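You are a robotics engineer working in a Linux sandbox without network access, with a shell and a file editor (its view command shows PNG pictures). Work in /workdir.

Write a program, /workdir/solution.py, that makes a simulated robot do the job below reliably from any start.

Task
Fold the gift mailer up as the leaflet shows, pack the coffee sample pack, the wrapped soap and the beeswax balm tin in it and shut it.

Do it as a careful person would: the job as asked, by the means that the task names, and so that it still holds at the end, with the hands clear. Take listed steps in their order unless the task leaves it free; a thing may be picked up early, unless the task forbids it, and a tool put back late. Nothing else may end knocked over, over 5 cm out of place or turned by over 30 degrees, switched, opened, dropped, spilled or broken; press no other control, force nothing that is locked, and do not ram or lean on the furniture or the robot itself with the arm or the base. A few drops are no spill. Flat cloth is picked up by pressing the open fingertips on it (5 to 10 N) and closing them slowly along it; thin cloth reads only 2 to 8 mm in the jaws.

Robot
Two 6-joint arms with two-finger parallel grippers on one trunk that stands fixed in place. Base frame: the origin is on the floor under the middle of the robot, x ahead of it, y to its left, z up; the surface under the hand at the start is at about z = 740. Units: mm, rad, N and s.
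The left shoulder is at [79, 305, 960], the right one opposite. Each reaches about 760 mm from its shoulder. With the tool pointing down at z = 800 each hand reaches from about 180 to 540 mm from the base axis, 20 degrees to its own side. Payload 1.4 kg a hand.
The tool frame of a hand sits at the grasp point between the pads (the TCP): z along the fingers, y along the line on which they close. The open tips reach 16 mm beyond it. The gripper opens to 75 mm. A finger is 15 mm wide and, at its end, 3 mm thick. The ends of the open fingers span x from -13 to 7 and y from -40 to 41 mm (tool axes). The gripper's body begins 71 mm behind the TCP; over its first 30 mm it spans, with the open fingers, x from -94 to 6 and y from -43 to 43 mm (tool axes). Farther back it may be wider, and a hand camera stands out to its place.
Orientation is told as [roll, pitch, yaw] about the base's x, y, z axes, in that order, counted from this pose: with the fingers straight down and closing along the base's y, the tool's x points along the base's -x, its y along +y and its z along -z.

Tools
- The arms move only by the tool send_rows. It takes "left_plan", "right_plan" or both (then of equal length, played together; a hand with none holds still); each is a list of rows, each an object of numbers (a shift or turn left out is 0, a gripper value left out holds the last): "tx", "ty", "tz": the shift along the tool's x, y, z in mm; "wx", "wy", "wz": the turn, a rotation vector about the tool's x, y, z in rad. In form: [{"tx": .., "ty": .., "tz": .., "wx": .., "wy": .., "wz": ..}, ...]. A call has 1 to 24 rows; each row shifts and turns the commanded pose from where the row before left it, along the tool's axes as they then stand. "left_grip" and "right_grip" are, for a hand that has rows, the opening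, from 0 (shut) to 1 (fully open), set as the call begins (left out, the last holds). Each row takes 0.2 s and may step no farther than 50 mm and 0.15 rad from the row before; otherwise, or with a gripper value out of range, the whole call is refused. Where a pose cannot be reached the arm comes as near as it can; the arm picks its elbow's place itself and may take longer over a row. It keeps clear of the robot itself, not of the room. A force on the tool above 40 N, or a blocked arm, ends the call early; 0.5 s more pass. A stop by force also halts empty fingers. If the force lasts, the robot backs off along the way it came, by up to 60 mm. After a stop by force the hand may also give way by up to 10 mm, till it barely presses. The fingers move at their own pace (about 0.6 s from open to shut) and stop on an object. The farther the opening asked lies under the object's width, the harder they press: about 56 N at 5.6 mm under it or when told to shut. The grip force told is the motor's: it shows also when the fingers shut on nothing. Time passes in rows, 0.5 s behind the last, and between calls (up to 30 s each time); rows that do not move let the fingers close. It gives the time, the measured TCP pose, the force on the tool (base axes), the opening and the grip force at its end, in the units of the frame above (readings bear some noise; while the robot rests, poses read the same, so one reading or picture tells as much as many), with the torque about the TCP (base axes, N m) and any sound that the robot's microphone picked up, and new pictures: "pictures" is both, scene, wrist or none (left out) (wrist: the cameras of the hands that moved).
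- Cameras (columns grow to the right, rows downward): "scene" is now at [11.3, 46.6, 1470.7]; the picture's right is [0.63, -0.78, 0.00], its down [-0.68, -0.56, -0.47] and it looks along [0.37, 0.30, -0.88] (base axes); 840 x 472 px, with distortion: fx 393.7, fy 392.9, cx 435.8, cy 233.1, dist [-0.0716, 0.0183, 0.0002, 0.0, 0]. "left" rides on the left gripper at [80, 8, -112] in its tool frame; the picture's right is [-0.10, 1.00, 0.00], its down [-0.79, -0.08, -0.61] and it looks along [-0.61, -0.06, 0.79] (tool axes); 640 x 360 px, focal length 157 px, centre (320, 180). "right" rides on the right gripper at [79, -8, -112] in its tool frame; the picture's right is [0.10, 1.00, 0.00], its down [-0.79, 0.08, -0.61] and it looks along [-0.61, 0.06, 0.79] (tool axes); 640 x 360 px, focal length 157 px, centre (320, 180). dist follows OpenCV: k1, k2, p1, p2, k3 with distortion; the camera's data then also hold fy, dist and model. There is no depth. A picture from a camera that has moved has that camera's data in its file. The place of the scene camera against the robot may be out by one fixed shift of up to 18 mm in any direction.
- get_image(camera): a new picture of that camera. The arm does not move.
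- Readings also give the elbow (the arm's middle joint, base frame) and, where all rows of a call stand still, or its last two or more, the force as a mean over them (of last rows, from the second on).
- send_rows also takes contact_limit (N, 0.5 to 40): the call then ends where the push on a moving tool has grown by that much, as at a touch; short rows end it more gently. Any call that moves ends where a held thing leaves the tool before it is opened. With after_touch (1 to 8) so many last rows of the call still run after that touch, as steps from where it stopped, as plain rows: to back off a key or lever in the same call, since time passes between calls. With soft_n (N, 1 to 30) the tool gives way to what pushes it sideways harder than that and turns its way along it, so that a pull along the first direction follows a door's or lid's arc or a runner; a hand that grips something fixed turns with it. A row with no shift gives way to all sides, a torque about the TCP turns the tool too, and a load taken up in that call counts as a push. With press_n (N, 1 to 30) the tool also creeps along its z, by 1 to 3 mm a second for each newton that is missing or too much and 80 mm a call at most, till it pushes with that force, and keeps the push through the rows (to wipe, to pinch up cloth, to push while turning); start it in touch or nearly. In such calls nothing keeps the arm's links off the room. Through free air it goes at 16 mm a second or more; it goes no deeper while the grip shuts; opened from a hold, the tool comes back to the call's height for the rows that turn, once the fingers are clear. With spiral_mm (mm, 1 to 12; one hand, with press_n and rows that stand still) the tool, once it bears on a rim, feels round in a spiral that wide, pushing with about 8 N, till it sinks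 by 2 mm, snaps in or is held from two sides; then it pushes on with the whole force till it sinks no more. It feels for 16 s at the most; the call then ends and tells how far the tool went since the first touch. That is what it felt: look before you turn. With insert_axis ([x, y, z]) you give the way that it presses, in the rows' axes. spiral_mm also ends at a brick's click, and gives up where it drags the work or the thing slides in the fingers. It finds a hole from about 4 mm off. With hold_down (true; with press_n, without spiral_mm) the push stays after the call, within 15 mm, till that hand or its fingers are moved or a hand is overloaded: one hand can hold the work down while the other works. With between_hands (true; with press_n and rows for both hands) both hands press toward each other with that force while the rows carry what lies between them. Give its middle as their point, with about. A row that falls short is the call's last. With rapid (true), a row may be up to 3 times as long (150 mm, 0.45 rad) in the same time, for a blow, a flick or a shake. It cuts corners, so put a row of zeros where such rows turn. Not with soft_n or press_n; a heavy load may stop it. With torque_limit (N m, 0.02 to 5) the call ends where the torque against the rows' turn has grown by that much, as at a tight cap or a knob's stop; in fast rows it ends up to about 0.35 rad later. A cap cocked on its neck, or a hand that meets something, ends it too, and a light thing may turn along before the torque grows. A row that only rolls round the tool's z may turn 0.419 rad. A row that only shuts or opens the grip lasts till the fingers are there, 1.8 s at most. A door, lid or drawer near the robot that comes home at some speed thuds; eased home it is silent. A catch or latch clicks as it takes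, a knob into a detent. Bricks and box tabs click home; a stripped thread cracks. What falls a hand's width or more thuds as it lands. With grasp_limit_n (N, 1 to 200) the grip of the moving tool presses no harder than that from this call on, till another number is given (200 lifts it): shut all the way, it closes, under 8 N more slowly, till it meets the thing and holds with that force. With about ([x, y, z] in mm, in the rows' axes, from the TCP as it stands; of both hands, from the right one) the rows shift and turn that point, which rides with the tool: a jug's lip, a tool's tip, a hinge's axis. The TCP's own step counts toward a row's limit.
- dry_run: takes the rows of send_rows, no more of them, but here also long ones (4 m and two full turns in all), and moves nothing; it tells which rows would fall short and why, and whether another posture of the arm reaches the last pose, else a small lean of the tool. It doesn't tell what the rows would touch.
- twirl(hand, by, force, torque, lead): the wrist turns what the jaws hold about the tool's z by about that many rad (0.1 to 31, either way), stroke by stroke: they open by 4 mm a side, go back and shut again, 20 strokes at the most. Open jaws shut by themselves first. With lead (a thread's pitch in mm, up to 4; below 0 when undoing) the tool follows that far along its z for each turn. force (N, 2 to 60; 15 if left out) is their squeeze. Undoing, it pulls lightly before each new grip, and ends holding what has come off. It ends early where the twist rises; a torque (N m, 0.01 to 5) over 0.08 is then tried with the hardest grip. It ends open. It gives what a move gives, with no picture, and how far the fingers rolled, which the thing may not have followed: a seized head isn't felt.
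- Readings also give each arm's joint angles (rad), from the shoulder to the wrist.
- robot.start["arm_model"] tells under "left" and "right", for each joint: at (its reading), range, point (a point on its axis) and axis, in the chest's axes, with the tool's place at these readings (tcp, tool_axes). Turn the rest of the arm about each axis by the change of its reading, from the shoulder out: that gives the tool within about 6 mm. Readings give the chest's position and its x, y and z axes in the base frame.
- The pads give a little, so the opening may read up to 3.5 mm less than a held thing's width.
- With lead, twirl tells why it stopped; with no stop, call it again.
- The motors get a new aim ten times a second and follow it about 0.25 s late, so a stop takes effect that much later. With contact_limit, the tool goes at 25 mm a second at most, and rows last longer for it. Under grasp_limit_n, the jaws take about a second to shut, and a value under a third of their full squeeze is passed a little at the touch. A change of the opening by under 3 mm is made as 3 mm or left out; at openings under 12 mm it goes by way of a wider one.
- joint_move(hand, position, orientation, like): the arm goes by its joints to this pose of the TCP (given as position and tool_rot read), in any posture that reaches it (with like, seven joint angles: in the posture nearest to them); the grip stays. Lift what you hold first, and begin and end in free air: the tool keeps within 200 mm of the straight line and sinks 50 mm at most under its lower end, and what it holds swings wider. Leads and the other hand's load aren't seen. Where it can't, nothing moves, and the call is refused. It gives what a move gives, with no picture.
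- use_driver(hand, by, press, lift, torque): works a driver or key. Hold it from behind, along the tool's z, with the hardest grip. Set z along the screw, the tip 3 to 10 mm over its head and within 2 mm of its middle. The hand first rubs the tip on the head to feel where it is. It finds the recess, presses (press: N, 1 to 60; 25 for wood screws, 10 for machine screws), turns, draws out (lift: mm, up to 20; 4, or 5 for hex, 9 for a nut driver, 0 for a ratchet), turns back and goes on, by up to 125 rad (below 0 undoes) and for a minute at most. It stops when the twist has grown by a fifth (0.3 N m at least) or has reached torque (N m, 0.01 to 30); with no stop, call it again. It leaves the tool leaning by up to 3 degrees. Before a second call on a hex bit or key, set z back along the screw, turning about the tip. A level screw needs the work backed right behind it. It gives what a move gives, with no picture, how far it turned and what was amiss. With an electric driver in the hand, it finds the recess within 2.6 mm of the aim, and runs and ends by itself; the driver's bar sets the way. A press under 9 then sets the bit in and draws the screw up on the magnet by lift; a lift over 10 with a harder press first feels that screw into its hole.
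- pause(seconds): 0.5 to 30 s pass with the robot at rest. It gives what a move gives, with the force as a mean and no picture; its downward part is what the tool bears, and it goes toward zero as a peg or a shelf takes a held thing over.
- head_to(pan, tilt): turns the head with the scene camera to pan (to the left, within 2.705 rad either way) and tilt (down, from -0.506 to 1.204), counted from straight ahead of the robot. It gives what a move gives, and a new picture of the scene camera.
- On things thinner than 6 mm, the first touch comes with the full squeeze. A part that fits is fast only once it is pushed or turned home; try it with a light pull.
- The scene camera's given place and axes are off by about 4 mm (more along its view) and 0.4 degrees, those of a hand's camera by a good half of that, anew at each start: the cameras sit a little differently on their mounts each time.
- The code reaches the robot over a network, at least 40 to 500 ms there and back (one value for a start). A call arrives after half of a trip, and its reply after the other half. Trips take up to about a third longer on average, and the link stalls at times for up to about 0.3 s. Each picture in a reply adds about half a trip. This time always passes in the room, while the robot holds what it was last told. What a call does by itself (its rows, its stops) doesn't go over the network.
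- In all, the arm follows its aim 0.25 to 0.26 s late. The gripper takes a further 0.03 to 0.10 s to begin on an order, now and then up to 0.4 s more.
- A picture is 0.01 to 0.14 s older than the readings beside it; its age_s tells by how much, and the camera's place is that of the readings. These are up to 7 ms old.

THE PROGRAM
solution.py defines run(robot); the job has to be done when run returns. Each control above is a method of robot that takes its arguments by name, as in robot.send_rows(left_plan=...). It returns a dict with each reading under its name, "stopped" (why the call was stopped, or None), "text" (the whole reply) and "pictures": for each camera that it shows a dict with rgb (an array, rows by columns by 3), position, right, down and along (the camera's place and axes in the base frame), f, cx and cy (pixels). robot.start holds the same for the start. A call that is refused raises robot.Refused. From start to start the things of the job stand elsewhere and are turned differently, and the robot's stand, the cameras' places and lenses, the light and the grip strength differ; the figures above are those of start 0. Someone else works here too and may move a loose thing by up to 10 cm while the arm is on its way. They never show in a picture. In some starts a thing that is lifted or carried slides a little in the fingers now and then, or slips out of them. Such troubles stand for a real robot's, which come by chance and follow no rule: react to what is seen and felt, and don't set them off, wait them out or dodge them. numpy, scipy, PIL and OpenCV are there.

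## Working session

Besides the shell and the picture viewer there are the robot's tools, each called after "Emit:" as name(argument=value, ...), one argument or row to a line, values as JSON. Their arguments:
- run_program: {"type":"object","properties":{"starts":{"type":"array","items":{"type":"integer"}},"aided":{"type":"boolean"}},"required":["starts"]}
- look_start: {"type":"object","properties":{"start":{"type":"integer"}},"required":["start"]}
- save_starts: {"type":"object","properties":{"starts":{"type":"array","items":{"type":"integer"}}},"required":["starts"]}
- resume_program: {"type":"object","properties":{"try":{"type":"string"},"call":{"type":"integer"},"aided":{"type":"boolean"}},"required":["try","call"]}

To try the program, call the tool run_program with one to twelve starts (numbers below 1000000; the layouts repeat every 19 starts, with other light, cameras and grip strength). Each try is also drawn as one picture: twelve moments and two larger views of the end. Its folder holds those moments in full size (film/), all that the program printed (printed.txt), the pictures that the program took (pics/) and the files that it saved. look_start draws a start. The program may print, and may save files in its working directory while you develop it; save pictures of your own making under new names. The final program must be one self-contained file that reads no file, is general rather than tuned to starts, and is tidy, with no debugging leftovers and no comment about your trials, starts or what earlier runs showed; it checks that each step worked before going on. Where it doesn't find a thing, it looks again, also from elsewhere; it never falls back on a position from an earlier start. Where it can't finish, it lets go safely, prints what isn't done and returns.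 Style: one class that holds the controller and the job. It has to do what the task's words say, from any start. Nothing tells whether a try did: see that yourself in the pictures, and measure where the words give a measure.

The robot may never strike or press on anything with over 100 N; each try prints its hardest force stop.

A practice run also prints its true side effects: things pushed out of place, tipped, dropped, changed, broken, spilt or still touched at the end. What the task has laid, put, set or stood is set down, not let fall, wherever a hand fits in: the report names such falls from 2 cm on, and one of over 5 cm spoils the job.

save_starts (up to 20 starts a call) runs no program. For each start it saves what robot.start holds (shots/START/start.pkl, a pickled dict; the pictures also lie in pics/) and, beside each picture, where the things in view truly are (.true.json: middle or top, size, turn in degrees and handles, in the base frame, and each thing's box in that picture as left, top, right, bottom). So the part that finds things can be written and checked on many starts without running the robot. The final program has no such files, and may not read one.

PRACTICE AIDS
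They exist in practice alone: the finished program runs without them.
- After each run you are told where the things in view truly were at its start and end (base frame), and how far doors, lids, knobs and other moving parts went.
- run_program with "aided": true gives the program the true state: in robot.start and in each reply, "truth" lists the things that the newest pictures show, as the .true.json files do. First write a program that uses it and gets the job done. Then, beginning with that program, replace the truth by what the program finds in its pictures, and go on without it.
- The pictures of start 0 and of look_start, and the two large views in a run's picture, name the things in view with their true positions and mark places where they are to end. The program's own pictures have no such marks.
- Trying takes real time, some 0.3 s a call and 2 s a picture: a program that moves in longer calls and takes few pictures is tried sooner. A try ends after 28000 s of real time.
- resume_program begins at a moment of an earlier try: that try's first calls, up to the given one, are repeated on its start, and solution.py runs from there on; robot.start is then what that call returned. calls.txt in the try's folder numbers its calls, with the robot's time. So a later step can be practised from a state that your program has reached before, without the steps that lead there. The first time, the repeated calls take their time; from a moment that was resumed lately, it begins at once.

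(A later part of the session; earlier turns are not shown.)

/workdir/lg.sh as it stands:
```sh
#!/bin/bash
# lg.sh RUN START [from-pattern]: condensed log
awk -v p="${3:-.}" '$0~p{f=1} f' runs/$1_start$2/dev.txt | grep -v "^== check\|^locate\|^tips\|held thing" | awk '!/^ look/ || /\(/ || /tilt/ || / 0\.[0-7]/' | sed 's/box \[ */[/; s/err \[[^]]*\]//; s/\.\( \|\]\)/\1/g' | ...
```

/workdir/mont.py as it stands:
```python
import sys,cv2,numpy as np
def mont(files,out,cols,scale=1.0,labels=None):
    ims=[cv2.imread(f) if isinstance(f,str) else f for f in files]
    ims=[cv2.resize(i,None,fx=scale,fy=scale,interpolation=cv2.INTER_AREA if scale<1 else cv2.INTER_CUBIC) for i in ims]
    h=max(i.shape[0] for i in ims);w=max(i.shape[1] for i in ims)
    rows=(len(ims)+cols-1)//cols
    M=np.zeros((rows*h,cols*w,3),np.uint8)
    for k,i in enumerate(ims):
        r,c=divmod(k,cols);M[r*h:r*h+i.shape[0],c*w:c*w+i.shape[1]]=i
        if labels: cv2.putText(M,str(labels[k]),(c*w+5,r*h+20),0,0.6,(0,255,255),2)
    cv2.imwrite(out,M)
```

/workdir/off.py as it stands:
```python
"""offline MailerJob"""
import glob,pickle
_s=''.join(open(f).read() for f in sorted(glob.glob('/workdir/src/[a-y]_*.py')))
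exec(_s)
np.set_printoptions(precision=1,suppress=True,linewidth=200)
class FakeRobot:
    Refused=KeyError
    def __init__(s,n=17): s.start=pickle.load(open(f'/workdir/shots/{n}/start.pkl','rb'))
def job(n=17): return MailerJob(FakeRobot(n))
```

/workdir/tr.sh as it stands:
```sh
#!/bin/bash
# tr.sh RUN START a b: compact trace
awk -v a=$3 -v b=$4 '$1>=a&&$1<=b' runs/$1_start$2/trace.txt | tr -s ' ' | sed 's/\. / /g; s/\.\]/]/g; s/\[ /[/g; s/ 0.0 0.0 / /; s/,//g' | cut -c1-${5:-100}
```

Emit:
run_program(
  starts=[11,4,6,19],
  aided=true,
)

```text
start 11: the program ran to its end; ended at 242 s after 157 calls; force stops 1, the hardest at 40 N; side effects: none; picture: runs/109_start11/film.png
truly, at the start (base frame, mm): gift mailer middle [392.0, 343.0, 741.0], turned -86.0 degrees; coffee sample pack middle [495.0, -70.0, 756.0], turned 128.0 degrees; gift mailer inside top [396.0, 343.0, 743.0], turned -86.0 degrees; wrapped soap middle [563.0, -17.0, 756.0], turned 128.0 degrees; beeswax balm tin middle [621.0, 28.0, 756.0], turned 128.0 degrees; gift mailer right front ear middle [325.0, 232.0, 741.0], turned to -0.0 degrees (shut 90.0, open 0.0); gift mailer front wall middle [317.0, 338.0, 741.0], turned to 0.0 degrees (shut 90.0, open 0.0); gift mailer right outer wall middle [399.0, 228.0, 741.0], turned to -0.0 degrees (shut 90.0, open 0.0); gift mailer right wall top middle [401.0, 198.0, 741.0], turned to -0.0 degrees (shut 90.0, open 0.0); gift mailer right inner wall middle [403.0, 169.0, 741.0], turned to 0.0 degrees (shut 90.0, open 0.0); gift mailer left front ear middle [311.0, 444.0, 741.0], turned to -0.0 degrees (shut 90.0, open 0.0); gift mailer right back ear middle [472.0, 242.0, 741.0], turned to 0.0 degrees (shut 90.0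, open 0.0); gift mailer back wall middle [467.0, 347.0, 741.0], turned to -0.0 degrees (shut 90.0, open 0.0); gift mailer left outer wall middle [385.0, 457.0, 741.0], turned to -0.0 degrees (shut 90.0, open 0.0); gift mailer left wall top middle [383.0, 487.0, 741.0], turned to -0.0 degrees (shut 90.0, open 0.0); gift mailer left back ear middle [459.0, 453.0, 741.0], turned to 0.0 degrees (shut 90.0, open 0.0)
truly, at the end (base frame, mm): gift mailer middle [392.0, 343.0, 741.0], turned -86.0 degrees; coffee sample pack middle [500.0, -109.0, 756.0], turned 129.0 degrees; gift mailer inside top [396.0, 343.0, 743.0], turned -86.0 degrees; wrapped soap middle [568.0, -55.0, 756.0], turned 129.0 degrees; beeswax balm tin middle [625.0, -9.0, 756.0], turned 129.0 degrees; gift mailer left outer wall middle [385.0, 457.0, 741.0], turned to -0.0 degrees (shut 90.0, open 0.0); gift mailer left wall top middle [383.0, 487.0, 741.0], turned to -0.0 degrees (shut 90.0, open 0.0); gift mailer left front ear middle [311.0, 444.0, 741.0], turned to -0.0 degrees (shut 90.0, open 0.0); gift mailer left inner wall middle [381.0, 516.0, 741.0], turned to -0.0 degrees (shut 90.0, open 0.0); gift mailer left back ear middle [459.0, 453.0, 741.0], turned to 0.0 degrees (shut 90.0, open 0.0); gift mailer front wall middle [317.0, 338.0, 741.0], turned to 0.0 degrees (shut 90.0, open 0.0); gift mailer back wall middle [467.0, 347.0, 741.0], turned to -0.0 degrees (shut 90.0, open 0.0); gift mailer left lid wing middle [535.0, 448.0, 741.0], turned to 0.0 degrees (shut 90.0, open 0.0); goods board middle [558.0, -63.0, 744.0], turned 129.0 degrees; gift mailer lid middle [541.0, 352.0, 741.0], turned to -0.0 degrees (shut 90.0, open 0.0); gift mailer right front ear middle [325.0, 232.0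, 741.0], turned to -0.0 degrees (shut 90.0, open 0.0)
truly, parts that move: gift mailer right front ear turns from 90 (shut) to 0 (open) degrees: -0 at the start, -0 to -0 on the way, -0 at the end; gift mailer front wall turns from 90 (shut) to 0 (open) degrees: 0 at the start, 0 to 0 on the way, 0 at the end; gift mailer right outer wall turns from 90 (shut) to 0 (open) degrees: -0 at the start, -0 to -0 on the way, -0 at the end; gift mailer right wall top turns from 90 (shut) to 0 (open) degrees: -0 at the start, -0 to -0 on the way, -0 at the end; gift mailer right inner wall turns from 90 (shut) to 0 (open) degrees: 0 at the start, 0 to 0 on the way, 0 at the end; gift mailer left front ear turns from 90 (shut) to 0 (open) degrees: -0 at the start, -0 to -0 on the way, -0 at the end; gift mailer right back ear turns from 90 (shut) to 0 (open) degrees: 0 at the start, 0 to 0 on the way, 0 at the end; gift mailer back wall turns from 90 (shut) to 0 (open) degrees: -0 at the start, -0 to -0 on the way, -0 at the end
NOT DONE six tries to make room have failed

start 4: the program ran to its end; ended at 1079 s after 672 calls; force stops 0; side effects: none; picture: runs/109_start4/film.png
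truly, at the start (base frame, mm): gift mailer middle [348.0, 231.0, 741.0], turned -36.0 degrees; coffee sample pack middle [321.0, -233.0, 756.0], turned -178.0 degrees; gift mailer inside top [351.0, 234.0, 743.0], turned -36.0 degrees; wrapped soap middle [318.0, -146.0, 756.0], turned -178.0 degrees; beeswax balm tin middle [316.0, -73.0, 756.0], turned -178.0 degrees; goods board middle [319.0, -158.0, 744.0], turned -178.0 degrees; gift mailer front wall middle [304.0, 170.0, 741.0], turned to 0.0 degrees (shut 90.0, open 0.0); gift mailer right front ear middle [390.0, 108.0, 741.0], turned to -0.0 degrees (shut 90.0, open 0.0); gift mailer right outer wall middle [441.0, 163.0, 741.0], turned to -0.0 degrees (shut 90.0, open 0.0); gift mailer right wall top middle [465.0, 145.0, 741.0], turned to -0.0 degrees (shut 90.0, open 0.0); gift mailer right inner wall middle [489.0, 128.0, 741.0], turned to 0.0 degrees (shut 90.0, open 0.0); gift mailer back wall middle [393.0, 292.0, 741.0], turned to -0.0 degrees (shut 90.0, open 0.0); gift mailer right back ear middle [478.0, 228.0, 741.0], turned to 0.0 degrees (shut 90.0, open 0.0); gift mailer left front ear middle [219.0, 234.0, 741.0], turned to -0.0 degrees (shut 90.0, open 0.0); gift mailer left outer wall middle [256.0, 299.0, 741.0], turned to -0.0 degrees (shut 90.0, open 0.0); gift mailer left back ear middle [307.0, 353.0, 741.0], turned to 0.0 degrees (shut 90.0, open 0.0)
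truly, at the end (base frame, mm): gift mailer inside top [388.0, 96.0, 743.0], turned -87.0 degrees; gift mailer right wall top middle [388.0, 10.0, 795.0], turned to 87.5 degrees (shut 90.0, open 0.0); gift mailer right lid wing middle [388.0, 21.0, 773.0], turned to 96.4 degrees (shut 90.0, open 0.0); gift mailer right outer wall middle [388.0, 7.0, 768.0], turned to 89.5 degrees (shut 90.0, open 0.0); gift mailer right inner wall middle [388.0, 14.0, 769.0], turned to 91.7 degrees (shut 90.0, open 0.0); gift mailer lid middle [384.0, 96.0, 792.0], turned to 91.4 degrees (shut 90.0, open 0.0); goods board middle [319.0, -158.0, 744.0], turned -178.0 degrees; gift mailer front wall middle [334.0, 93.0, 768.0], turned to 89.2 degrees (shut 90.0, open 0.0); gift mailer tuck flap middle [337.0, 93.0, 767.0], turned to 88.1 degrees (shut 90.0, open 0.0); gift mailer back wall middle [432.0, 98.0, 768.0], turned to 91.2 degrees (shut 90.0, open 0.0); gift mailer left wall top middle [379.0, 181.0, 794.0], turned to 91.4 degrees (shut 90.0, open 0.0); gift mailer left lid wing middle [381.0, 172.0, 773.0], turned to 92.3 degrees (shut 90.0, open 0.0); gift mailer left inner wall middle [380.0, 177.0, 769.0], turned to 87.8 degrees (shut 90.0, open 0.0); gift mailer left outer wall middle [379.0, 184.0, 768.0], turned to 89.5 degrees (shut 90.0, open 0.0); yellow t-shirt middle [487.0, -335.0, 773.0], its own corners (two of the hem, then the upper outer ends) [[490.0, -401.0, 741.0], [492.0, -345.0, 741.0], [585.0, -307.0, 741.0], [409.0, -393.0, 746.0]], the middle of its top edge [493.0, -253.0, 742.0], 20% lying open; checked napkin middle [477.0, 721.0, 765.0], its own corners [[446.0, 724.0, 741.0], [506.0, 648.0, 745.0], [552.0, 724.0, 779.0], [388.0, 753.0, 742.0]],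 20% lying open
truly, parts that move: gift mailer front wall turns from 90 (shut) to 0 (open) degrees: 0 at the start, 0 to 144.3 on the way, 89.2 at the end; gift mailer right front ear turns from 90 (shut) to 0 (open) degrees: -0 at the start, -17.7 to 148.8 on the way, 89.4 at the end; gift mailer right outer wall turns from 90 (shut) to 0 (open) degrees: -0 at the start, -0 to 90.5 on the way, 89.5 at the end; gift mailer right wall top turns from 90 (shut) to 0 (open) degrees: -0 at the start, -0 to 99.3 on the way, 87.5 at the end; gift mailer right inner wall turns from 90 (shut) to 0 (open) degrees: 0 at the start, 0 to 92.7 on the way, 91.7 at the end; gift mailer back wall turns from 90 (shut) to 0 (open) degrees: -0 at the start, -0 to 136.8 on the way, 91.2 at the end; gift mailer right back ear turns from 90 (shut) to 0 (open) degrees: 0 at the start, -3.2 to 137.4 on the way, 89.4 at the end; gift mailer left front ear turns from 90 (shut) to 0 (open) degrees: -0 at the start, -17.7 to 154.2 on the way, 89.4 at the end
DONE 672 1078.1 {'prise up the front wall': 2}

start 6: the program ran to its end; ended at 1089 s after 692 calls; force stops 0; side effects: none; picture: runs/109_start6/film.png
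truly, at the start (base frame, mm): gift mailer middle [431.0, 188.0, 741.0], turned -157.0 degrees; coffee sample pack middle [626.0, -140.0, 756.0], turned -88.0 degrees; gift mailer inside top [433.0, 184.0, 743.0], turned -157.0 degrees; wrapped soap middle [539.0, -143.0, 756.0], turned -88.0 degrees; beeswax balm tin middle [466.0, -146.0, 756.0], turned -88.0 degrees; gift mailer right wall top middle [298.0, 130.0, 741.0], turned to -0.0 degrees (shut 90.0, open 0.0); gift mailer right outer wall middle [326.0, 142.0, 741.0], turned to -0.0 degrees (shut 90.0, open 0.0); gift mailer right inner wall middle [272.0, 119.0, 741.0], turned to -0.0 degrees (shut 90.0, open 0.0); gift mailer right front ear middle [304.0, 214.0, 741.0], turned to -0.0 degrees (shut 90.0, open 0.0); gift mailer right back ear middle [363.0, 78.0, 741.0], turned to 0.0 degrees (shut 90.0, open 0.0); gift mailer front wall middle [401.0, 257.0, 741.0], turned to 0.0 degrees (shut 90.0, open 0.0); gift mailer back wall middle [461.0, 119.0, 741.0], turned to -0.0 degrees (shut 90.0, open 0.0); gift mailer right lid wing middle [403.0, 12.0, 741.0], turned to 0.0 degrees (shut 90.0, open 0.0); gift mailer lid middle [491.0, 51.0, 741.0], turned to -0.0 degrees (shut 90.0, open 0.0); gift mailer left front ear middle [499.0, 298.0, 741.0], turned to -0.0 degrees (shut 90.0, open 0.0); gift mailer left outer wall middle [537.0, 234.0, 741.0], turned to -0.0 degrees (shut 90.0, open 0.0)
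truly, at the end (base frame, mm): gift mailer right wall top middle [408.0, 4.0, 795.0], turned to 82.7 degrees (shut 90.0, open 0.0); gift mailer right lid wing middle [409.0, 12.0, 773.0], turned to 88.8 degrees (shut 90.0, open 0.0); gift mailer right outer wall middle [409.0, 1.0, 768.0], turned to 89.5 degrees (shut 90.0, open 0.0); gift mailer right inner wall middle [408.0, 8.0, 770.0], turned to 96.5 degrees (shut 90.0, open 0.0); gift mailer lid middle [403.0, 89.0, 792.0], turned to 91.3 degrees (shut 90.0, open 0.0); gift mailer front wall middle [353.0, 86.0, 768.0], turned to 89.2 degrees (shut 90.0, open 0.0); gift mailer back wall middle [451.0, 92.0, 768.0], turned to 91.3 degrees (shut 90.0, open 0.0); gift mailer left wall top middle [397.0, 174.0, 795.0], turned to 82.1 degrees (shut 90.0, open 0.0); goods board middle [551.0, -142.0, 744.0], turned -88.0 degrees; gift mailer left inner wall middle [397.0, 170.0, 770.0], turned to 97.1 degrees (shut 90.0, open 0.0); gift mailer left outer wall middle [397.0, 178.0, 768.0], turned to 89.5 degrees (shut 90.0, open 0.0); checked napkin middle [627.0, 672.0, 765.0], its own corners [[596.0, 675.0, 741.0], [655.0, 599.0, 745.0], [702.0, 675.0, 779.0], [537.0, 704.0, 742.0]], 20% lying open
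truly, parts that move: gift mailer right wall top turns from 90 (shut) to 0 (open) degrees: -0 at the start, -0 to 98.8 on the way, 82.7 at the end; gift mailer right outer wall turns from 90 (shut) to 0 (open) degrees: -0 at the start, -0 to 90.5 on the way, 89.5 at the end; gift mailer right inner wall turns from 90 (shut) to 0 (open) degrees: -0 at the start, -0 to 109.5 on the way, 96.5 at the end; gift mailer right front ear turns from 90 (shut) to 0 (open) degrees: -0 at the start, -11.8 to 154.9 on the way, 89.4 at the end; gift mailer right back ear turns from 90 (shut) to 0 (open) degrees: 0 at the start, -3.5 to 138.8 on the way, 89.4 at the end; gift mailer front wall turns from 90 (shut) to 0 (open) degrees: 0 at the start, 0 to 142.1 on the way, 89.2 at the end; gift mailer back wall turns from 90 (shut) to 0 (open) degrees: -0 at the start, -0 to 137.1 on the way, 91.3 at the end; gift mailer right lid wing turns from 90 (shut) to 0 (open) degrees: 0 at the start, -1.3 to 150.9 on the way, 88.8 at the end
Could not pack the coffee sample pack this time: the coffee sample pack has been moved.
Could not pack the coffee sample pack this time: the coffee sample pack is no longer where it was.
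Could not pack the beeswax balm tin this time: the beeswax balm tin is not in the fingers.
DONE 692 1088.3 {'pack the coffee sample pack': 3, 'pack the beeswax balm tin': 2}

start 19: the program ran to its end; ended at 1784 s after 927 calls; force stops 0; side effects: parcel board was pushed out of place; picture: runs/109_start19/film.png
truly, at the start (base frame, mm): gift mailer middle [357.0, 313.0, 741.0], turned 51.0 degrees; coffee sample pack middle [448.0, -82.0, 756.0], turned -168.0 degrees; gift mailer inside top [354.0, 316.0, 743.0], turned 51.0 degrees; wrapped soap middle [430.0, 3.0, 756.0], turned -168.0 degrees; beeswax balm tin middle [414.0, 74.0, 756.0], turned -168.0 degrees; gift mailer front wall middle [415.0, 265.0, 741.0], turned to 0.0 degrees (shut 90.0, open 0.0); gift mailer back wall middle [299.0, 361.0, 741.0], turned to -0.0 degrees (shut 90.0, open 0.0); gift mailer left outer wall middle [284.0, 224.0, 741.0], turned to -0.0 degrees (shut 90.0, open 0.0); gift mailer left front ear middle [347.0, 184.0, 741.0], turned to -0.0 degrees (shut 90.0, open 0.0); gift mailer left back ear middle [233.0, 278.0, 741.0], turned to 0.0 degrees (shut 90.0, open 0.0); gift mailer right outer wall middle [430.0, 402.0, 741.0], turned to -0.0 degrees (shut 90.0, open 0.0); gift mailer left wall top middle [265.0, 201.0, 741.0], turned to -0.0 degrees (shut 90.0, open 0.0); gift mailer right front ear middle [482.0, 348.0, 741.0], turned to -0.0 degrees (shut 90.0, open 0.0); gift mailer right back ear middle [367.0, 442.0, 741.0], turned to 0.0 degrees (shut 90.0, open 0.0); gift mailer lid middle [242.0, 408.0, 741.0], turned to -0.0 degrees (shut 90.0, open 0.0); gift mailer right wall top middle [449.0, 425.0, 741.0], turned to -0.0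 degrees (shut 90.0, open 0.0)
truly, at the end (base frame, mm): gift mailer inside top [355.0, 242.0, 743.0], turned -65.0 degrees; gift mailer left wall top middle [316.0, 318.0, 795.0], turned to 84.5 degrees (shut 90.0, open 0.0); goods board middle [356.0, -22.0, 744.0], turned -163.0 degrees; gift mailer left lid wing middle [321.0, 309.0, 775.0], turned to 97.2 degrees (shut 90.0, open 0.0); gift mailer left outer wall middle [315.0, 321.0, 768.0], turned to 89.5 degrees (shut 90.0, open 0.0); gift mailer left inner wall middle [318.0, 315.0, 769.0], turned to 94.7 degrees (shut 90.0, open 0.0); gift mailer lid middle [352.0, 241.0, 793.0], turned to 90.2 degrees (shut 90.0, open 0.0); gift mailer back wall middle [396.0, 261.0, 768.0], turned to 91.1 degrees (shut 90.0, open 0.0); gift mailer right wall top middle [387.0, 163.0, 795.0], turned to 83.9 degrees (shut 90.0, open 0.0); gift mailer tuck flap middle [309.0, 221.0, 769.0], turned to 89.3 degrees (shut 90.0, open 0.0); gift mailer front wall middle [307.0, 220.0, 768.0], turned to 89.3 degrees (shut 90.0, open 0.0); gift mailer right outer wall middle [388.0, 160.0, 768.0], turned to 89.5 degrees (shut 90.0, open 0.0); gift mailer right inner wall middle [385.0, 167.0, 770.0], turned to 95.3 degrees (shut 90.0, open 0.0); gift mailer right lid wing middle [384.0, 171.0, 774.0], turned to 91.6 degrees (shut 90.0, open 0.0); yellow t-shirt middle [537.0, -285.0, 773.0], its own corners (two of the hem, then the upper outer ends) [[540.0, -351.0, 741.0], [542.0, -295.0, 741.0], [635.0, -257.0, 741.0], [459.0, -343.0, 746.0]], the middle of its top edge [543.0, -203.0, 742.0], 20% lying open; mailer leaflet middle [707.0, 165.0, 873.0], turned -82.0 degrees
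truly, parts that move: gift mailer front wall turns from 90 (shut) to 0 (open) degrees: 0 at the start, 0 to 144 on the way, 89.3 at the end; gift mailer back wall turns from 90 (shut) to 0 (open) degrees: -0 at the start, -0 to 136.9 on the way, 91.1 at the end; gift mailer left outer wall turns from 90 (shut) to 0 (open) degrees: -0 at the start, -0 to 90.5 on the way, 89.5 at the end; gift mailer left front ear turns from 90 (shut) to 0 (open) degrees: -0 at the start, -16.8 to 152.7 on the way, 89.4 at the end; gift mailer left back ear turns from 90 (shut) to 0 (open) degrees: 0 at the start, -3.2 to 143.9 on the way, 89.4 at the end; gift mailer right outer wall turns from 90 (shut) to 0 (open) degrees: -0 at the start, -0 to 90.5 on the way, 89.5 at the end; gift mailer left wall top turns from 90 (shut) to 0 (open) degrees: -0 at the start, -0 to 99 on the way, 84.5 at the end; gift mailer right front ear turns from 90 (shut) to 0 (open) degrees: -0 at the start, -16.8 to 153.6 on the way, 89.4 at the end
Could not put the board back this time: the right hand cannot reach [391. 148. 928.].
NOT DONE six tries to put the board back have failed
```

```bash
cd /workdir; ./lg.sh 109 11 . 170 | head -50; echo; ./lg.sh 109 19 . 170 | grep -n -v "^ look" | awk 'NR<=22'; ./lg.sh 109 19 "shut the lid" 170
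```

```text
-- make room
shove 5 [ 24.-32.j 508.+27.j 576.-61.j] (542-17j) 38 0j
 survey 28 0.99 [392 343 -86] 
-- make room
shove 30 [-63 -49.j 669 +34.j 463.-125.j] (566-46j) 38 (24-29j)
!! 45 ['stopped in row 1 (right hand): the force on the tool passed its limit at 40 N (the readings are from after the']
 survey 60 0.99 [392 343 -86] 
-- make room
shove 62 [-46 -38.j 651 +27.j 451.-138.j] (551-55j) 40 (9-38j)
 survey 84 0.99 [392 343 -86] 
-- make room
shove 86 [-46 -38.j 650 +28.j 450.-138.j] (550-55j) 40 (8-38j)
 survey 110 0.99 [392 343 -86] 
-- make room
shove 112 [-46 -38.j 652 +29.j 451.-137.j] (551-54j) 40 (9-37j)
 survey 135 0.99 [392 343 -86] 
-- make room
shove 137 [-46 -38.j 647 +27.j 447.-139.j] (547-56j) 40 (5-39j)
 survey 157 0.99 [392 343 -86] 
-- make room
NOT DONE six tries to make room have failed

1:-- make room
2:shove 5 [-118.-24.j 479.+10.j 371.-12.j] (425-1j) 101 0j
3: survey 46 0.95 [357 313 51] 
4:-- make room
5:shove 48 [ 32.-157.j 279.+103.j 330.-152.j] (304-25j) 101 (-121-24j)
6: survey 87 0.96 [357 313 51] 
7:-- make room
8: survey 89 0.96 [357 313 51] 
9:-- prise up the front wall
10: survey 99 0.96 [397 159 5] 
12: survey 119 0.98 [396 158 5] fw=25 
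13:-- prise up the tuck flap
15: survey 138 0.98 [396 157 5] fw=25 tf=26 
16:-- raise the walls
20: survey 189 0.98 [394 165 7] fw=86 bw=78 tf=25 lfe=-6 rfe=-6(-1) 
21:-- fold in the right ears
23: survey 203 0.98 [410 186 -86] tf=25 lfe=-6 rfe=-6 
27: survey 258 0.94 [410 186 -86] lfe=-6 rfe=91 
28:-- fold in the left ears
32: survey 311 0.96 [410 186 -86] lfe=90 lbe=84(88) rfe=91 
33:-- roll the left side wall
38:!! 352 ['heard: click']
-- shut the lid
 look 642 l 0.98 [400 90 -84] rlw=92(88)
 look 648 r 0.99 [400 90 -84] rlw=92(89)
 survey 683 0.99 fw=89 l=91 low=90 lwt=84 liw=95 rlw=92(89) row=90 rwt=84 riw=95 
-- put the board back
shove 685 [-17.+164.j 406 +1.j] (336-176j) 101 (-92-172j)
 look 688 l r 0.98 rlw=92(89)
Could not put the board back this time: the right hand cannot reach [391 148 928].
 survey 728 1.00 fw=89 bw=91 l=90 tf=89(83) low=90 lwt=84 liw=95 rlw=92(89) row=90 rwt=84 riw=95 
-- put the board back
shove 730 [-30.+147.j 362.-303.j 310 -48.j] (336-176j) 101 (-92-172j)
 look 733 l r 1.00 tf=89(83) rlw=92(89)
 survey 772 1.00 fw=89 bw=91 l=90 tf=89(83) llw=97 low=90 lwt=84 liw=95 rlw=92(89) row=90 rwt=84 riw=95 
-- put the board back
shove 774 [121.+25.j 252.-37.j 360.-15.j] (306-26j) 101 (-122-22j)
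 look 777 l r 0.99 tf=89(83) rlw=92(89)
 survey 813 1.00 fw=89 bw=91 l=90 tf=89(83) llw=97 low=90 lwt=84 liw=95 rlw=92(89) row=90 rwt=84 riw=95 
-- put the board back
shove 815 [110.+26.j 263.-38.j 370.-12.j] (316-25j) 103 (-112-21j)
 look 818 l r 0.99 tf=89(83) rlw=92(89)
 survey 854 1.00 fw=89 bw=91 l=90 tf=89(82) llw=97 low=90 lwt=84 liw=95 rlw=92(88) row=90 rwt=84 riw=95 
-- put the board back
shove 856 [ 95.+30.j 278.-42.j 383 -9.j] (331-26j) 107 (-97-22j)
 look 859 l r 0.99 tf=89(82) rlw=92(88)
 survey 892 1.00 fw=89 bw=91 l=90 tf=89(82) llw=97 low=90 lwt=84 liw=95 rlw=92(88) row=90 rwt=84 riw=95 
-- put the board back
shove 894 [ 84.+30.j 290.-44.j 393 -8.j] (341-26j) 109 (-87-22j)
 look 897 l r 0.99 tf=89(82) rlw=92(88)
 survey 927 1.00 fw=89 bw=91 l=90 tf=89(82) llw=97 low=90 lwt=84 liw=95 rlw=92(88) row=90 rwt=84 riw=95 
-- put the board back
NOT DONE six tries to put the board back have failed
```

View /workdir/runs/109_start11/film.png

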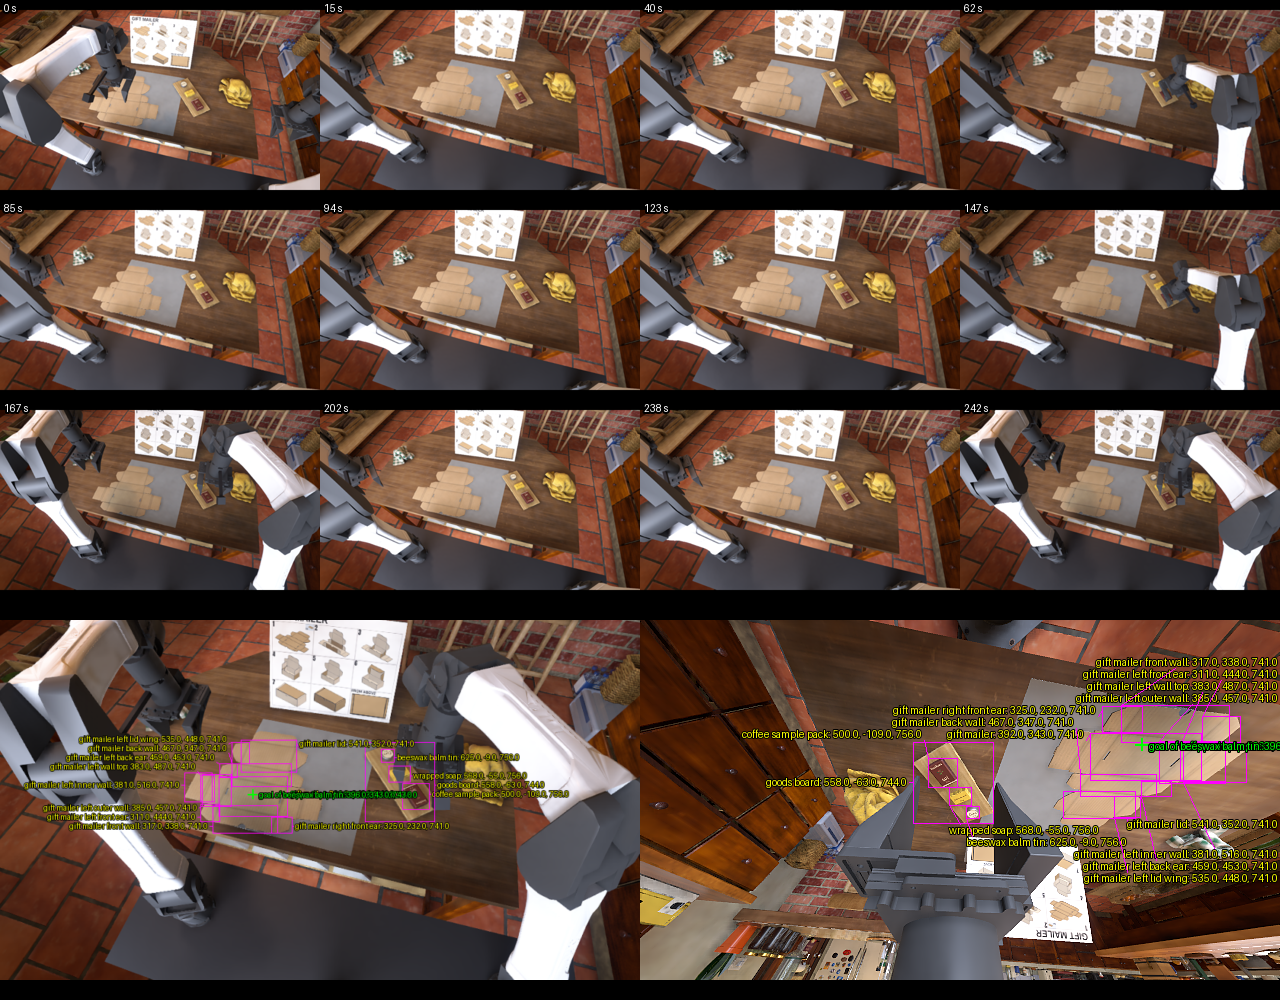

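```bash
cd /workdir && echo 109/11; ./tr.sh 109 11 36 58 | cut -d' ' -f1,6-9,11,15-17; echo; ./tr.sh 109 11 68 82 | cut -d' ' -f1,6-9,11,15-17; echo 108/11; grep "^shove" runs/108_start11/dev.txt; echo 109/19;  ./tr.sh 109 19 780 811 | cut -d' ' -f1-17
```

```text
109/11
36 r [469 60 37] 72.0 [-0.3 -0.4 0.6]
37 r [469 59 34] 72.0 [0.0 -0.6 1.5]
38 r [469 59 27] 72.0 [0.6 -0.6 0.3]
39 r [470 59 5] 72.0 [2.2 0.2 3.0]
40 r [470 58 3] 72.0 [1.1 -0.1 10.5]
41 r [475 51 3] 72.0 [7.1 4.7 10.3]
42 r [477 46 3] 72.0 [4.5 2.4 10.1]
43 r [481 40 2] 72.0 [4.8 3.0 10.6]
44 r [485 34 2] 72.0 [4.8 3.4 8.4]
45 r [490 27 -1] 72.0 [0.3 -0.6 -0.2]
46 r [494 21 -4] 72.0 [6.0 4.2 8.2]
47 r [497 18 -3] 72.0 [6.3 4.6 5.5]
48 r [500 12 -3] 72.0 [8.1 4.6 4.2]
49 r [504 6 -3] 72.0 [5.7 3.3 5.2]
50 r [508 0 -3] 72.0 [4.9 4.7 4.5]
51 r [512 -6 -3] 72.0 [7.3 5.5 4.3]
52 r [516 -12 -3] 72.0 [7.7 5.4 4.0]
53 r [522 -20 -3] 72.0 [4.9 4.4 4.4]
54 r [526 -28 44] 72.0 [5.0 1.5 -2.2]
55 r [523 -22 174] 72.0 [-0.3 -0.7 -1.2]
56 r [849 -201 257] 72.0 [-2.4 3.9 -2.0]

68 r [486 42 33] 72.0 [-2.7 -0.7 1.6]
69 r [483 44 31] 72.0 [-2.0 -1.5 0.9]
70 r [486 41 23] 72.0 [-2.9 -0.3 0.2]
71 r [486 36 3] 72.0 [0.8 0.5 5.0]
72 r [487 36 1] 72.0 [-0.4 0.0 10.4]
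73 r [496 20 -4] 72.0 [5.3 2.9 8.7]
74 r [503 13 -3] 72.0 [6.1 4.1 4.5]
75 r [509 5 -3] 72.0 [5.4 3.7 5.0]
76 r [514 -3 -3] 72.0 [8.2 6.1 4.6]
77 r [521 -12 -3] 72.0 [4.8 4.3 3.7]
78 r [523 -19 42] 72.0 [1.1 0.1 -1.2]
79 r [521 -14 174] 72.0 [-1.8 0.1 -1.4]
80 r [851 -199 258] 72.0 [0.2 0.0 -0.1]
108/11
shove 5 [ 25.-32.j 510.+26.j 578.-60.j] (544-17j) 38 0j
shove 28 [-46. -39.j 665. +41.j 466.-126.j] (566-43j) 40 (22-26j)
shove 56 [-46. -39.j 661. +38.j 462.-129.j] (562-45j) 40 (18-28j)
shove 84 [-32. -25.j 651. +26.j 446.-134.j] (549-54j) 38 (5-37j)
shove 107 [-32. -25.j 641. +20.j 436.-140.j] (538-60j) 38 (-6-43j)
109/19
780 l [228 -116 24] r [649 -427 259] 71.9 72.3 [0.3 -0.9 0.8] [0.2 -0.4 1.0]
781 l [232 -109 27] r [649 -427 259] 71.9 72.3 [2.7 -4.5 -2.3] [0.0 -1.0 0.5]
782 l [234 -110 28] r [649 -427 259] 71.9 72.3 [1.8 -1.6 0.1] [1.0 -0.5 0.3]
783 l [227 -113 14] r [649 -427 259] 71.9 72.3 [-2.8 3.5 1.2] [0.3 -0.6 0.5]
784 l [226 -114 9] r [649 -427 259] 71.6 72.3 [-0.1 0.6 6.5] [0.3 -0.8 -0.1]
785 l [226 -116 8] r [648 -427 259] 71.6 72.3 [1.1 -0.8 9.2] [1.4 -0.8 0.5]
786 l [228 -104 8] r [648 -427 259] 71.9 72.3 [-3.7 1.3 8.3] [0.2 -1.7 1.0]
787 l [227 -92 8] r [649 -427 259] 71.6 72.3 [-2.5 1.2 6.5] [0.0 -1.3 -0.1]
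788 l [229 -88 8] r [648 -427 259] 71.6 72.3 [-4.4 3.2 6.3] [0.3 -0.7 -0.7]
789 l [232 -83 8] r [648 -427 259] 71.9 72.3 [-3.0 0.9 5.3] [-0.1 -0.8 0.6]
790 l [228 -73 2] r [648 -427 259] 71.9 72.3 [1.3 -2.1 1.2] [0.0 -1.1 0.2]
791 l [227 -72 1] r [648 -427 259] 71.6 72.3 [-6.6 4.8 6.1] [0.6 -1.0 1.0]
792 l [227 -71 2] r [648 -427 259] 71.6 72.3 [-4.1 0.3 5.4] [0.1 -0.5 0.4]
793 l [233 -54 5] r [648 -427 259] 71.9 72.3 [0.7 0.0 1.5] [0.7 -0.8 1.7]
794 l [233 -51 1] r [648 -427 259] 71.6 72.3 [-4.5 0.0 6.0] [-0.1 -1.5 0.2]
795 l [233 -50 1] r [648 -427 259] 71.6 72.3 [-4.4 0.3 4.5] [0.6 -0.4 -0.1]
796 l [237 -38 3] r [648 -427 259] 71.9 72.3 [-2.3 0.8 3.9] [0.7 0.3 0.4]
797 l [236 -35 1] r [648 -427 259] 71.6 72.3 [-7.9 4.1 6.2] [-0.1 -0.6 1.5]
798 l [237 -33 1] r [648 -427 259] 71.9 72.3 [-5.0 2.3 4.2] [1.5 0.4 0.5]
799 l [242 -13 1] r [648 -427 259] 71.6 72.3 [-3.2 1.3 5.6] [0.9 0.0 0.8]
800 l [242 -11 0] r [648 -427 259] 71.6 72.3 [-7.1 5.6 6.9] [0.8 -1.4 -0.3]
801 l [246 4 2] r [648 -427 259] 71.9 72.3 [-1.6 1.4 2.0] [0.4 -1.3 0.2]
802 l [245 6 1] r [648 -427 259] 71.6 72.3 [-4.5 2.2 5.4] [1.3 0.4 0.8]
803 l [245 6 1] r [648 -427 259] 71.6 72.3 [-8.5 4.9 6.4] [0.5 -0.5 0.9]
804 l [246 7 1] r [648 -427 259] 71.6 72.3 [-5.7 2.5 5.6] [1.0 -0.7 0.5]
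805 l [247 9 1] r [648 -427 259] 71.6 72.3 [-6.4 2.0 5.2] [0.3 0.2 0.5]
806 l [252 32 3] r [648 -427 259] 71.9 72.3 [-2.7 2.7 1.8] [0.3 -1.2 -0.3]
807 l [251 35 0] r [648 -427 259] 71.6 72.3 [-5.7 3.0 5.8] [0.6 -0.3 0.5]
808 l [239 28 31] r [648 -427 259] 71.9 72.3 [-1.4 1.0 -1.0] [1.2 0.4 -0.9]
809 l [247 31 160] r [648 -427 259] 71.9 72.3 [-4.0 1.9 -3.2] [-0.1 -0.6 0.7]
810 l [-326 15 260] r [648 -427 259] 71.9 72.3 [2.7 3.8 2.5] [-1.1 -0.1 -0.3]
```

```bash
cd /workdir && cat t43.py | head -40; grep -h "^shove" runs/10[248]_start*/dev.txt | cut -c1-110; grep -l "^shove" runs/10[248]_start*/dev.txt
```

```text
from tk import *
class Got(Exception): pass
def first(r,s):
    L=load(r,s);e=[e for e in L if e['name']=='scene'][0];j=job(s);C=j.covariance.copy()
    sh=restore(e,j)[1];j.state[:]=0;j.covariance=C;j.park=j.look=j.turn_head=lambda *a:None;j.shoot=lambda n:sh;j.get_ready();return j,L,sh
np.set_printoptions(precision=0,suppress=True)
def mv(hand,*w,**k):
    import sys;f=sys._getframe(1).f_locals;o=max(f['options'],key=lambda o:o[0]);print('   ',round(o[0]),hand,j.to_world(f['start']),j.to_world(f['end']),f['force'],'tool z',np.round(j.heading()@f['tool'][:,2],2).tolist(),'x',np.round(j.heading()@f['tool'][:,0],2).tolist());raise Got()
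for r,s in [('103',0),('103',11),('103',18)]:
    j,L,sh=first(r,s);sb=j.shove_board;plan=[]
    def rec(d): import sys;plan.append(sys._getframe(1).f_locals['shift']);raise Got(d)
    j.shove_board=rec
    try: j.make_room()
    except Got: pass
    print(s,plan,np.round(j.board[0]));j.move=mv;p=plan[0]
    for d in [1j*p.imag,p.real+0j,-p.real+0j,-1j*p.imag]:
        if not d: continue
        print('  ',d)
        try: sb(d)
        except Got: j.board=j.board[0]+j.board[1]*d,j.board[1]
shove 5 [ 25.-32.j 510.+26.j 578.-60.j] (544-17j) 38 0j
shove 28 [-46. -39.j 665. +41.j 466.-126.j] (566-43j) 40 (22-26j)
shove 56 [-46. -39.j 661. +38.j 462.-129.j] (562-45j) 40 (18-28j)
shove 84 [-32. -25.j 651. +26.j 446.-134.j] (549-54j) 38 (5-37j)
shove 107 [-32. -25.j 641. +20.j 436.-140.j] (538-60j) 38 (-6-43j)
shove 5 [ 53.-28.j 278.-32.j 376.-82.j] (327-57j) 62 0j
shove 32 [ 34.-21.j 300.-41.j 394.-98.j] (347-70j) 58 (20-13j)
shove 59 [ 17. -10.j 304. -44.j 398.-101.j] (351-73j) 58 (24-16j)
shove 85 [-52. -85.j 439. +25.j 303.-197.j] (371-86j) 58 (44-29j)
shove 807 [-12.+124.j 415.  +4.j] (310-177j) 60 (-11-117j)
shove 845 [ 53. +94.j 246.-290.j 374. -64.j] (310-177j) 60 (-11-117j)
shove 885 [  9. +15.j 283.-210.j 419. +12.j] (351-99j) 58 (30-39j)
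shove 907 [-39. +24.j 410.-107.j 316. -49.j] (363-78j) 58 (42-18j)
runs/108_start11/dev.txt
runs/108_start18/dev.txt
```

```bash
cd /workdir && cat tk.py | head -60; cat t45.py; cat src/d_find.py
```

```text
"""tracker test helpers"""
from off import *
import time
from mont import mont
OFF17={'left':[.43,-1.3,1.55,-1.1,1.88,1.2],'right':[-.18,.16,.74,-.93,.42,1.48]}
def short(n): return ''.join(w[0] for w in n.split())
def truth(d,ang):
    T={t['name'].replace('gift mailer ',''):t for t in d.get('truth',[])}
    for n in CREASES:
        if n in T: ang[n]=T[n]['now']
    if 'gift mailer' not in T: return None
    PV={n:PANELS[n][1] for n in('front wall','back wall','left outer wall','right outer wall') if n in T}
    A=np.array([(0,0)]+list(PV.values()),float);B=np.array([T['gift mailer']['centre'][:2]]+[T[n]['pivot'][:2] for n in PV],float)
    a=A-A.mean(0);c=B-B.mean(0)
    y=np.degrees(np.arctan2((a[:,0]*c[:,1]-a[:,1]*c[:,0]).sum(),(a*c).sum())) if len(A)>3 else T['gift mailer']['yaw']
    return np.r_[B.mean(0)-turned(UP,y)[:2,:2]@A.mean(0),y,T['gift mailer']['tilt']]
def draw(j,shot,k=2,crop=True):
    cam=j.corrected(shot);e=j.edges(cam);im=cv2.resize(shot['rgb'][...,::-1],None,fx=k,fy=k,interpolation=cv2.INTER_CUBIC)
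    if len(e['weight']):
        ev=j.evidence(cam,e,np.arange(-1.5,1.6,.5)).max(1)
        for p,v in zip(e['pixels'],ev): cv2.circle(im,np.int32(np.round(((p+.5)*k-.5)*8)),8,(0,255,0) if v>.3 else (0,0,255),-1,cv2.LINE_AA,3)
    for c in cv2.findContours(cv2.resize(shot['hidden'],None,fx=k,fy=k),1,2)[0]: cv2.polylines(im,[c],True,(255,200,0),1)
    if crop and shot['name']=='scene':
        c=(project(cam,j.to_world((0,40,30)))[0]*k).astype(int);c=np.clip(c,(160*k,90*k),(im.shape[1]-160*k,im.shape[0]-90*k))
        im=cv2.resize(im[c[1]-90*k:c[1]+90*k,c[0]-160*k:c[0]+160*k],None,fx=2,fy=2)
    return im
def log(r): return pickle.load(open(glob.glob(f'/workdir/runs/{r}*/log.pkl')[0],'rb'))
def load(r,s=None):
    return pickle.load(open(sorted(glob.glob(f'/workdir/runs/{r}_start{"*" if s is None else s}/log.pkl'))[0],'rb'))
def restore(e,j=None):
    """job and shot as they stood at a logged picture"""
    j=j or job(17);j.reading=e['reading'];j.state=e['state'].copy();j.covariance=e['cov'].astype(float);j.cast=dict(e['cast'])
    p=dict(e['picture']);p['rgb']=cv2.imdecode(p['rgb'],1);return j,j.develop(e['name'],p)
from tk import *
class Got(Exception): pass
def first(r,s):
    L=load(r,s);e=[e for e in L if e['name']=='scene'][0];j=job(s);C=j.covariance.copy()
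    sh=restore(e,j)[1];j.state[:]=0;j.covariance=C;j.park=j.look=j.turn_head=lambda *a:None;j.shoot=lambda n:sh;j.get_ready();return j,L,sh
for r,ss in (('102',(7,9,10,12,13,14)),('104',(0,17,3,15)),('108',(11,18,2,4,6,8)),('095',(1,16,5))):
  for s in ss:
    j,L,sh=first(r,s);plan=[]
    def rec(d): import sys;plan.append(sys._getframe(1).f_locals['shift']);raise Got(d)
    j.shove_board=rec;ok=j.suits(0j,0)
    try: j.make_room()
    except Got: pass
    off=solid(j.board[1]*plan[0]) if plan else 0
    j.state[SLOT['box']]=STATIONS['packing'][0]
    print(s,ok,[complex(p) for p in plan],[(lambda o:(o[2],round(o[3])%360) if o else None)(max(j.grasps(n,'right',j.goods[n][0]+off,2),default=None)) for n in GOODS],end=' | ')
j.state[:]=0
for pose in STATIONS['packing'][:3]+((400,130,-80),(422,65,-87)):
    j.state[SLOT['box']]=pose
    print('\n',[round(j.command('right',vec(*p),attitude(0,l,-12))[1]) for p,l in (((240,-45,95),40),((35,-4,88),46),((7,-4,38),40),((5,-4,10),32),((5,-4,10),40),((85,-4,135),46),((70,-70,195),30))],end='')

    # ---- Finding things

    def chart(self, camera, centre, reach, step):
        """A picture's tones on a level square round the centre, rows along x, and where the picture shows them."""
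        ticks = np.arange(-reach, reach + 1) * step
        pixels, depth = project(camera, centre + ticks[:, None, None] * X + ticks[:, None] * Y)
        shown = cv2.remap(1 - camera['hidden'], np.float32(pixels), None, cv2.INTER_NEAREST) * (depth > 30)
        return sampled(camera['tones'], pixels), shown

    def ridges(self, camera, centre, reach):
        """A chart of the picture's edges, as vectors at twice the bearing of their normals."""
        tones, shown = self.chart(camera, centre, reach, CELL)
        slope = ((cv2.Sobel(tones, -1, 0, 1) + 1j * cv2.Sobel(tones, -1, 1, 0)) ** 2).sum(2) / 64
        size = np.sqrt(np.abs(slope))
        slope *= cv2.erode(shown, np.ones((3, 3))) / (size + 1e-6) / (size + .04)
        return cv2.GaussianBlur(np.float32(np.dstack([slope.real, slope.imag])), (0, 0), 1.3)

    def search_mailer(self, shot, yaws, radius):
        """Slides the mailer's outline over the scene picture at these yaws and fits it at the best places."""
        state, covariance = self.state.copy(), self.covariance.copy()
        camera, centre = self.corrected(shot), self.to_world((0, 0, CARD))
        ridges = self.ridges(camera, centre, int((radius + 260) / CELL))
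        guesses = []
        for yaw in yaws:
            self.state[SLOT['box']] = *centre[:2], yaw
            edges = self.edges(dict(camera, hidden=0 * camera['hidden']))
            low = edges['points'][:, 2] < TABLE + 70
            here, ahead = (level(onto(camera, points[low], centre[2]) - centre)
                           for points in (edges['points'], edges['points'] + edges['along']))
            score, shift = overlay(ridges, here, ahead - here, edges['weight'][low])
            guesses.append((score, centre[0] + shift.real, centre[1] + shift.imag, yaw))
        guesses, fits = np.array(sorted(guesses, reverse=True))[:, 1:], []
        while len(guesses) and len(fits) < 3:
            self.state, self.covariance = state.copy(), covariance.copy()
            self.expect('box', guesses[0], (6, 6, 3))
            fits.append((*self.fit([shot]), self.state, self.covariance))
            guesses = guesses[np.linalg.norm(guesses - guesses[0], axis=1) > 15]
        _, share, self.state, self.covariance = max(fits, key=lambda fit: fit[0])
        return share

    def look(self, *cameras, shift=1.5):
        """Brings the estimate up to date; shift is how far the mailer may have been moved since the last look."""
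        shots = [self.shoot(name) for name in cameras]
        for name in HANDS:
            self.doubt(name, .15)
        if self.explain(shots, (shift, 20)) < .6:
            raise Setback('the mailer does not show where it should be')
        for shot in shots:
            self.balance(shot)
        return shots

    def explain(self, shots, shifts):
        """Fits the pictures, with ever more doubt about the mailer's place. Tells the share of edges that match."""
        state, covariance = self.state, self.covariance
        for shift in shifts:
            self.state, self.covariance = state.copy(), covariance.copy()
            self.doubt('box', (shift, shift, shift / 2))
            share = self.fit(shots)[1]
            if share >= .6:
                return share
        self.state, self.covariance = state, covariance
        return share

    def reconsider(self, shots, creases):
        """Tries other angles for the creases, together and one by one, and keeps those that match the pictures best."""
        best = self.state.copy(), self.covariance.copy()
        record, share = np.add(self.fit(shots), (1, 0))
        fitted = self.state, self.covariance
        for group in [creases] * (len(creases) > 1) + [[crease] for crease in creases]:
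            state, covariance = best
            for angle in (4, 22, 40, 58, 76, 94):
                self.state, self.covariance = state.copy(), covariance.copy()
                for crease in group:
                    self.expect(crease, angle, 8)
                prior = self.state.copy(), self.covariance.copy()
                result = self.fit(shots)
                if result[0] > record:
                    (record, share), best, fitted = result, prior, (self.state, self.covariance)
        self.state, self.covariance = fitted
        return share

    def survey(self, creases=()):
        """Takes the hands aside and finds out where the mailer is and how these creases stand."""
        for crease in ('front wall', 'back wall', 'lid', 'tuck flap'):
            self.doubt(crease, 5 if self[crease] > 10 and len(self.locked) < 2 else 1)
        for hand in HANDS:
            self.doubt(hand, .15)
        state, covariance = self.state, self.covariance
        for poses, pan in (WATCHING, None), (PARKED, PANS[1]), (PARKED, PANS[2]), (WATCHING, PANS[0]):
            self.park(poses)
            if pan is not None:
                self.turn_head(pan)
            shots = [self.shoot(name) for name in ('scene',) + HANDS * bool(creases)]
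            for span, loose in (0, creases), (40, creases), (180, creases), (40, CREASES):
                self.state, self.covariance = state.copy(), covariance.copy()
                self.doubt('box', (12, 12, 6))
                if span:
                    self.search_mailer(shots[0], self['box'][2] + np.arange(-span, span, 4), 200)
                if self.reconsider(shots, loose) > .72:
                    return
        self.state, self.covariance = state, covariance
        raise Setback('the mailer is not to be seen')

    def turn_head(self, pan):
        self.note(self.robot.head_to(pan=pan, tilt=1.05))

    def spot(self, name, shot, centre, radius, step):
        """Looks for one of the goods round the centre of its top. Tells how well, where and how turned it shows."""
        size, weights = GOODS[name][:2]
        is_round = size[0] == size[1]
        camera, half = self.corrected(shot), int(72 / step)
        seen, shown = self.chart(camera, centre, half + int(radius / step), step)
        likeness = np.float32(np.clip(seen @ weights[:3] + weights[3], 0, 1) * shown)
        likeness = cv2.morphologyEx(likeness, cv2.MORPH_CLOSE, np.ones((int(5 / step) * 2 + 1,) * 2))
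        foot = level(onto(camera, centre - THICK * UP, centre[2]) - centre)
        outline = size[0] / 2 * np.exp(2j * np.pi * np.arange(32) / 32) if is_round else rectangle(*size)
        results = []
        for bearing in [0] if is_round else range(0, 180, 3):
            top = outline * np.exp(1j * np.radians(bearing))
            face, whole = np.zeros((2, 2 * half + 1, 2 * half + 1), np.float32)
            for mask, points in (face, top), (whole, np.r_[top, top + foot]):
                paint(mask, .96 * points / step + half * (1 + 1j), 1)
                mask[:] = cv2.GaussianBlur(mask, (0, 0), 1.5 / step)
            around = cv2.GaussianBlur(whole, (0, 0), 9 / step) * (1 - whole) ** 2
            score, place = peak(cv2.matchTemplate(likeness, face / face.sum() - around / around.sum(), cv2.TM_CCORR))
            results.append((score, *place, bearing))
        score, x, y, bearing = max(results)
        return score, centre + step * vec(x, y, 0), bearing

    def find_goods(self, shot):
        """Looks for the goods on their board. Tells whether they all showed."""
        centre, radius = vec(430, -30, TABLE + BOARD[2] + THICK), 330
        for name in sorted(GOODS, key=lambda name: -GOODS[name][1][2]):
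            score, place, bearing = self.spot(name, shot, centre, radius, 2.)
            if score < .6:
                return False
            if radius > 190:
                centre, radius = place, 190
            self.goods[name] = place, bearing
        return True

    def map_table(self, shot):
        """Maps how far each place of the table is from the board, the white leaflet and large things of vivid colour."""
        self.overview = {key: shot[key] for key in ('name', 'place', 'axes')}, self.gaze(shot)
        tones, shown = self.chart(self.corrected(shot), vec(*MAP[:2], TABLE), 150, MAP[2])
        grey = (tones[..., 1:] < .3).all(2) & (shown > 0)
        grey[:130] = False                                      # the robot's own arms are white, too
        white = np.uint8(grey & (tones[..., 0] > np.percentile(np.r_[tones[grey, 0], .4], 85) - .2))
        vivid = np.uint8((tones[..., 2] - .6 * tones[..., 1] > .5) & (shown > 0))
        leaflet, clutter, board = np.zeros((3, *white.shape), np.uint8)
        for taken, mask, least in (leaflet, white, 1500), (clutter, vivid, 400):
            for outline in cv2.findContours(cv2.morphologyEx(mask, cv2.MORPH_OPEN, np.ones((2, 2))), 0, 2)[0]:
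                if cv2.contourArea(outline) > least:
                    cv2.fillConvexPoly(taken, cv2.convexHull(outline), 1)
        paint(board, self.cells(self.board[0] + self.board[1] * rectangle(BOARD[0] + 8, BOARD[1])), 1)
        for name, taken in ('leaflet', leaflet), ('clutter', clutter), ('board', board):
            inside, outside = (np.minimum(cv2.distanceTransform(part, cv2.DIST_L2, 5), 300) for part in (taken, 1 - taken))
            self.free[name] = MAP[2] * (outside - inside)

    def gaze(self, shot):
        """Where a picture's middle is thought to lie on the table."""
        camera = self.corrected(shot)
        return level(onto(camera, camera['place'] + 100 * camera['axes'][2], TABLE))

    def cells(self, places):
        """Cells of the map, which shifts with what has been learnt about the scene camera since it was made."""
        shot, gaze = self.overview
        return (places + gaze - self.gaze(shot) - complex(*MAP[:2])) / MAP[2] + 150 * (1 + 1j)
```

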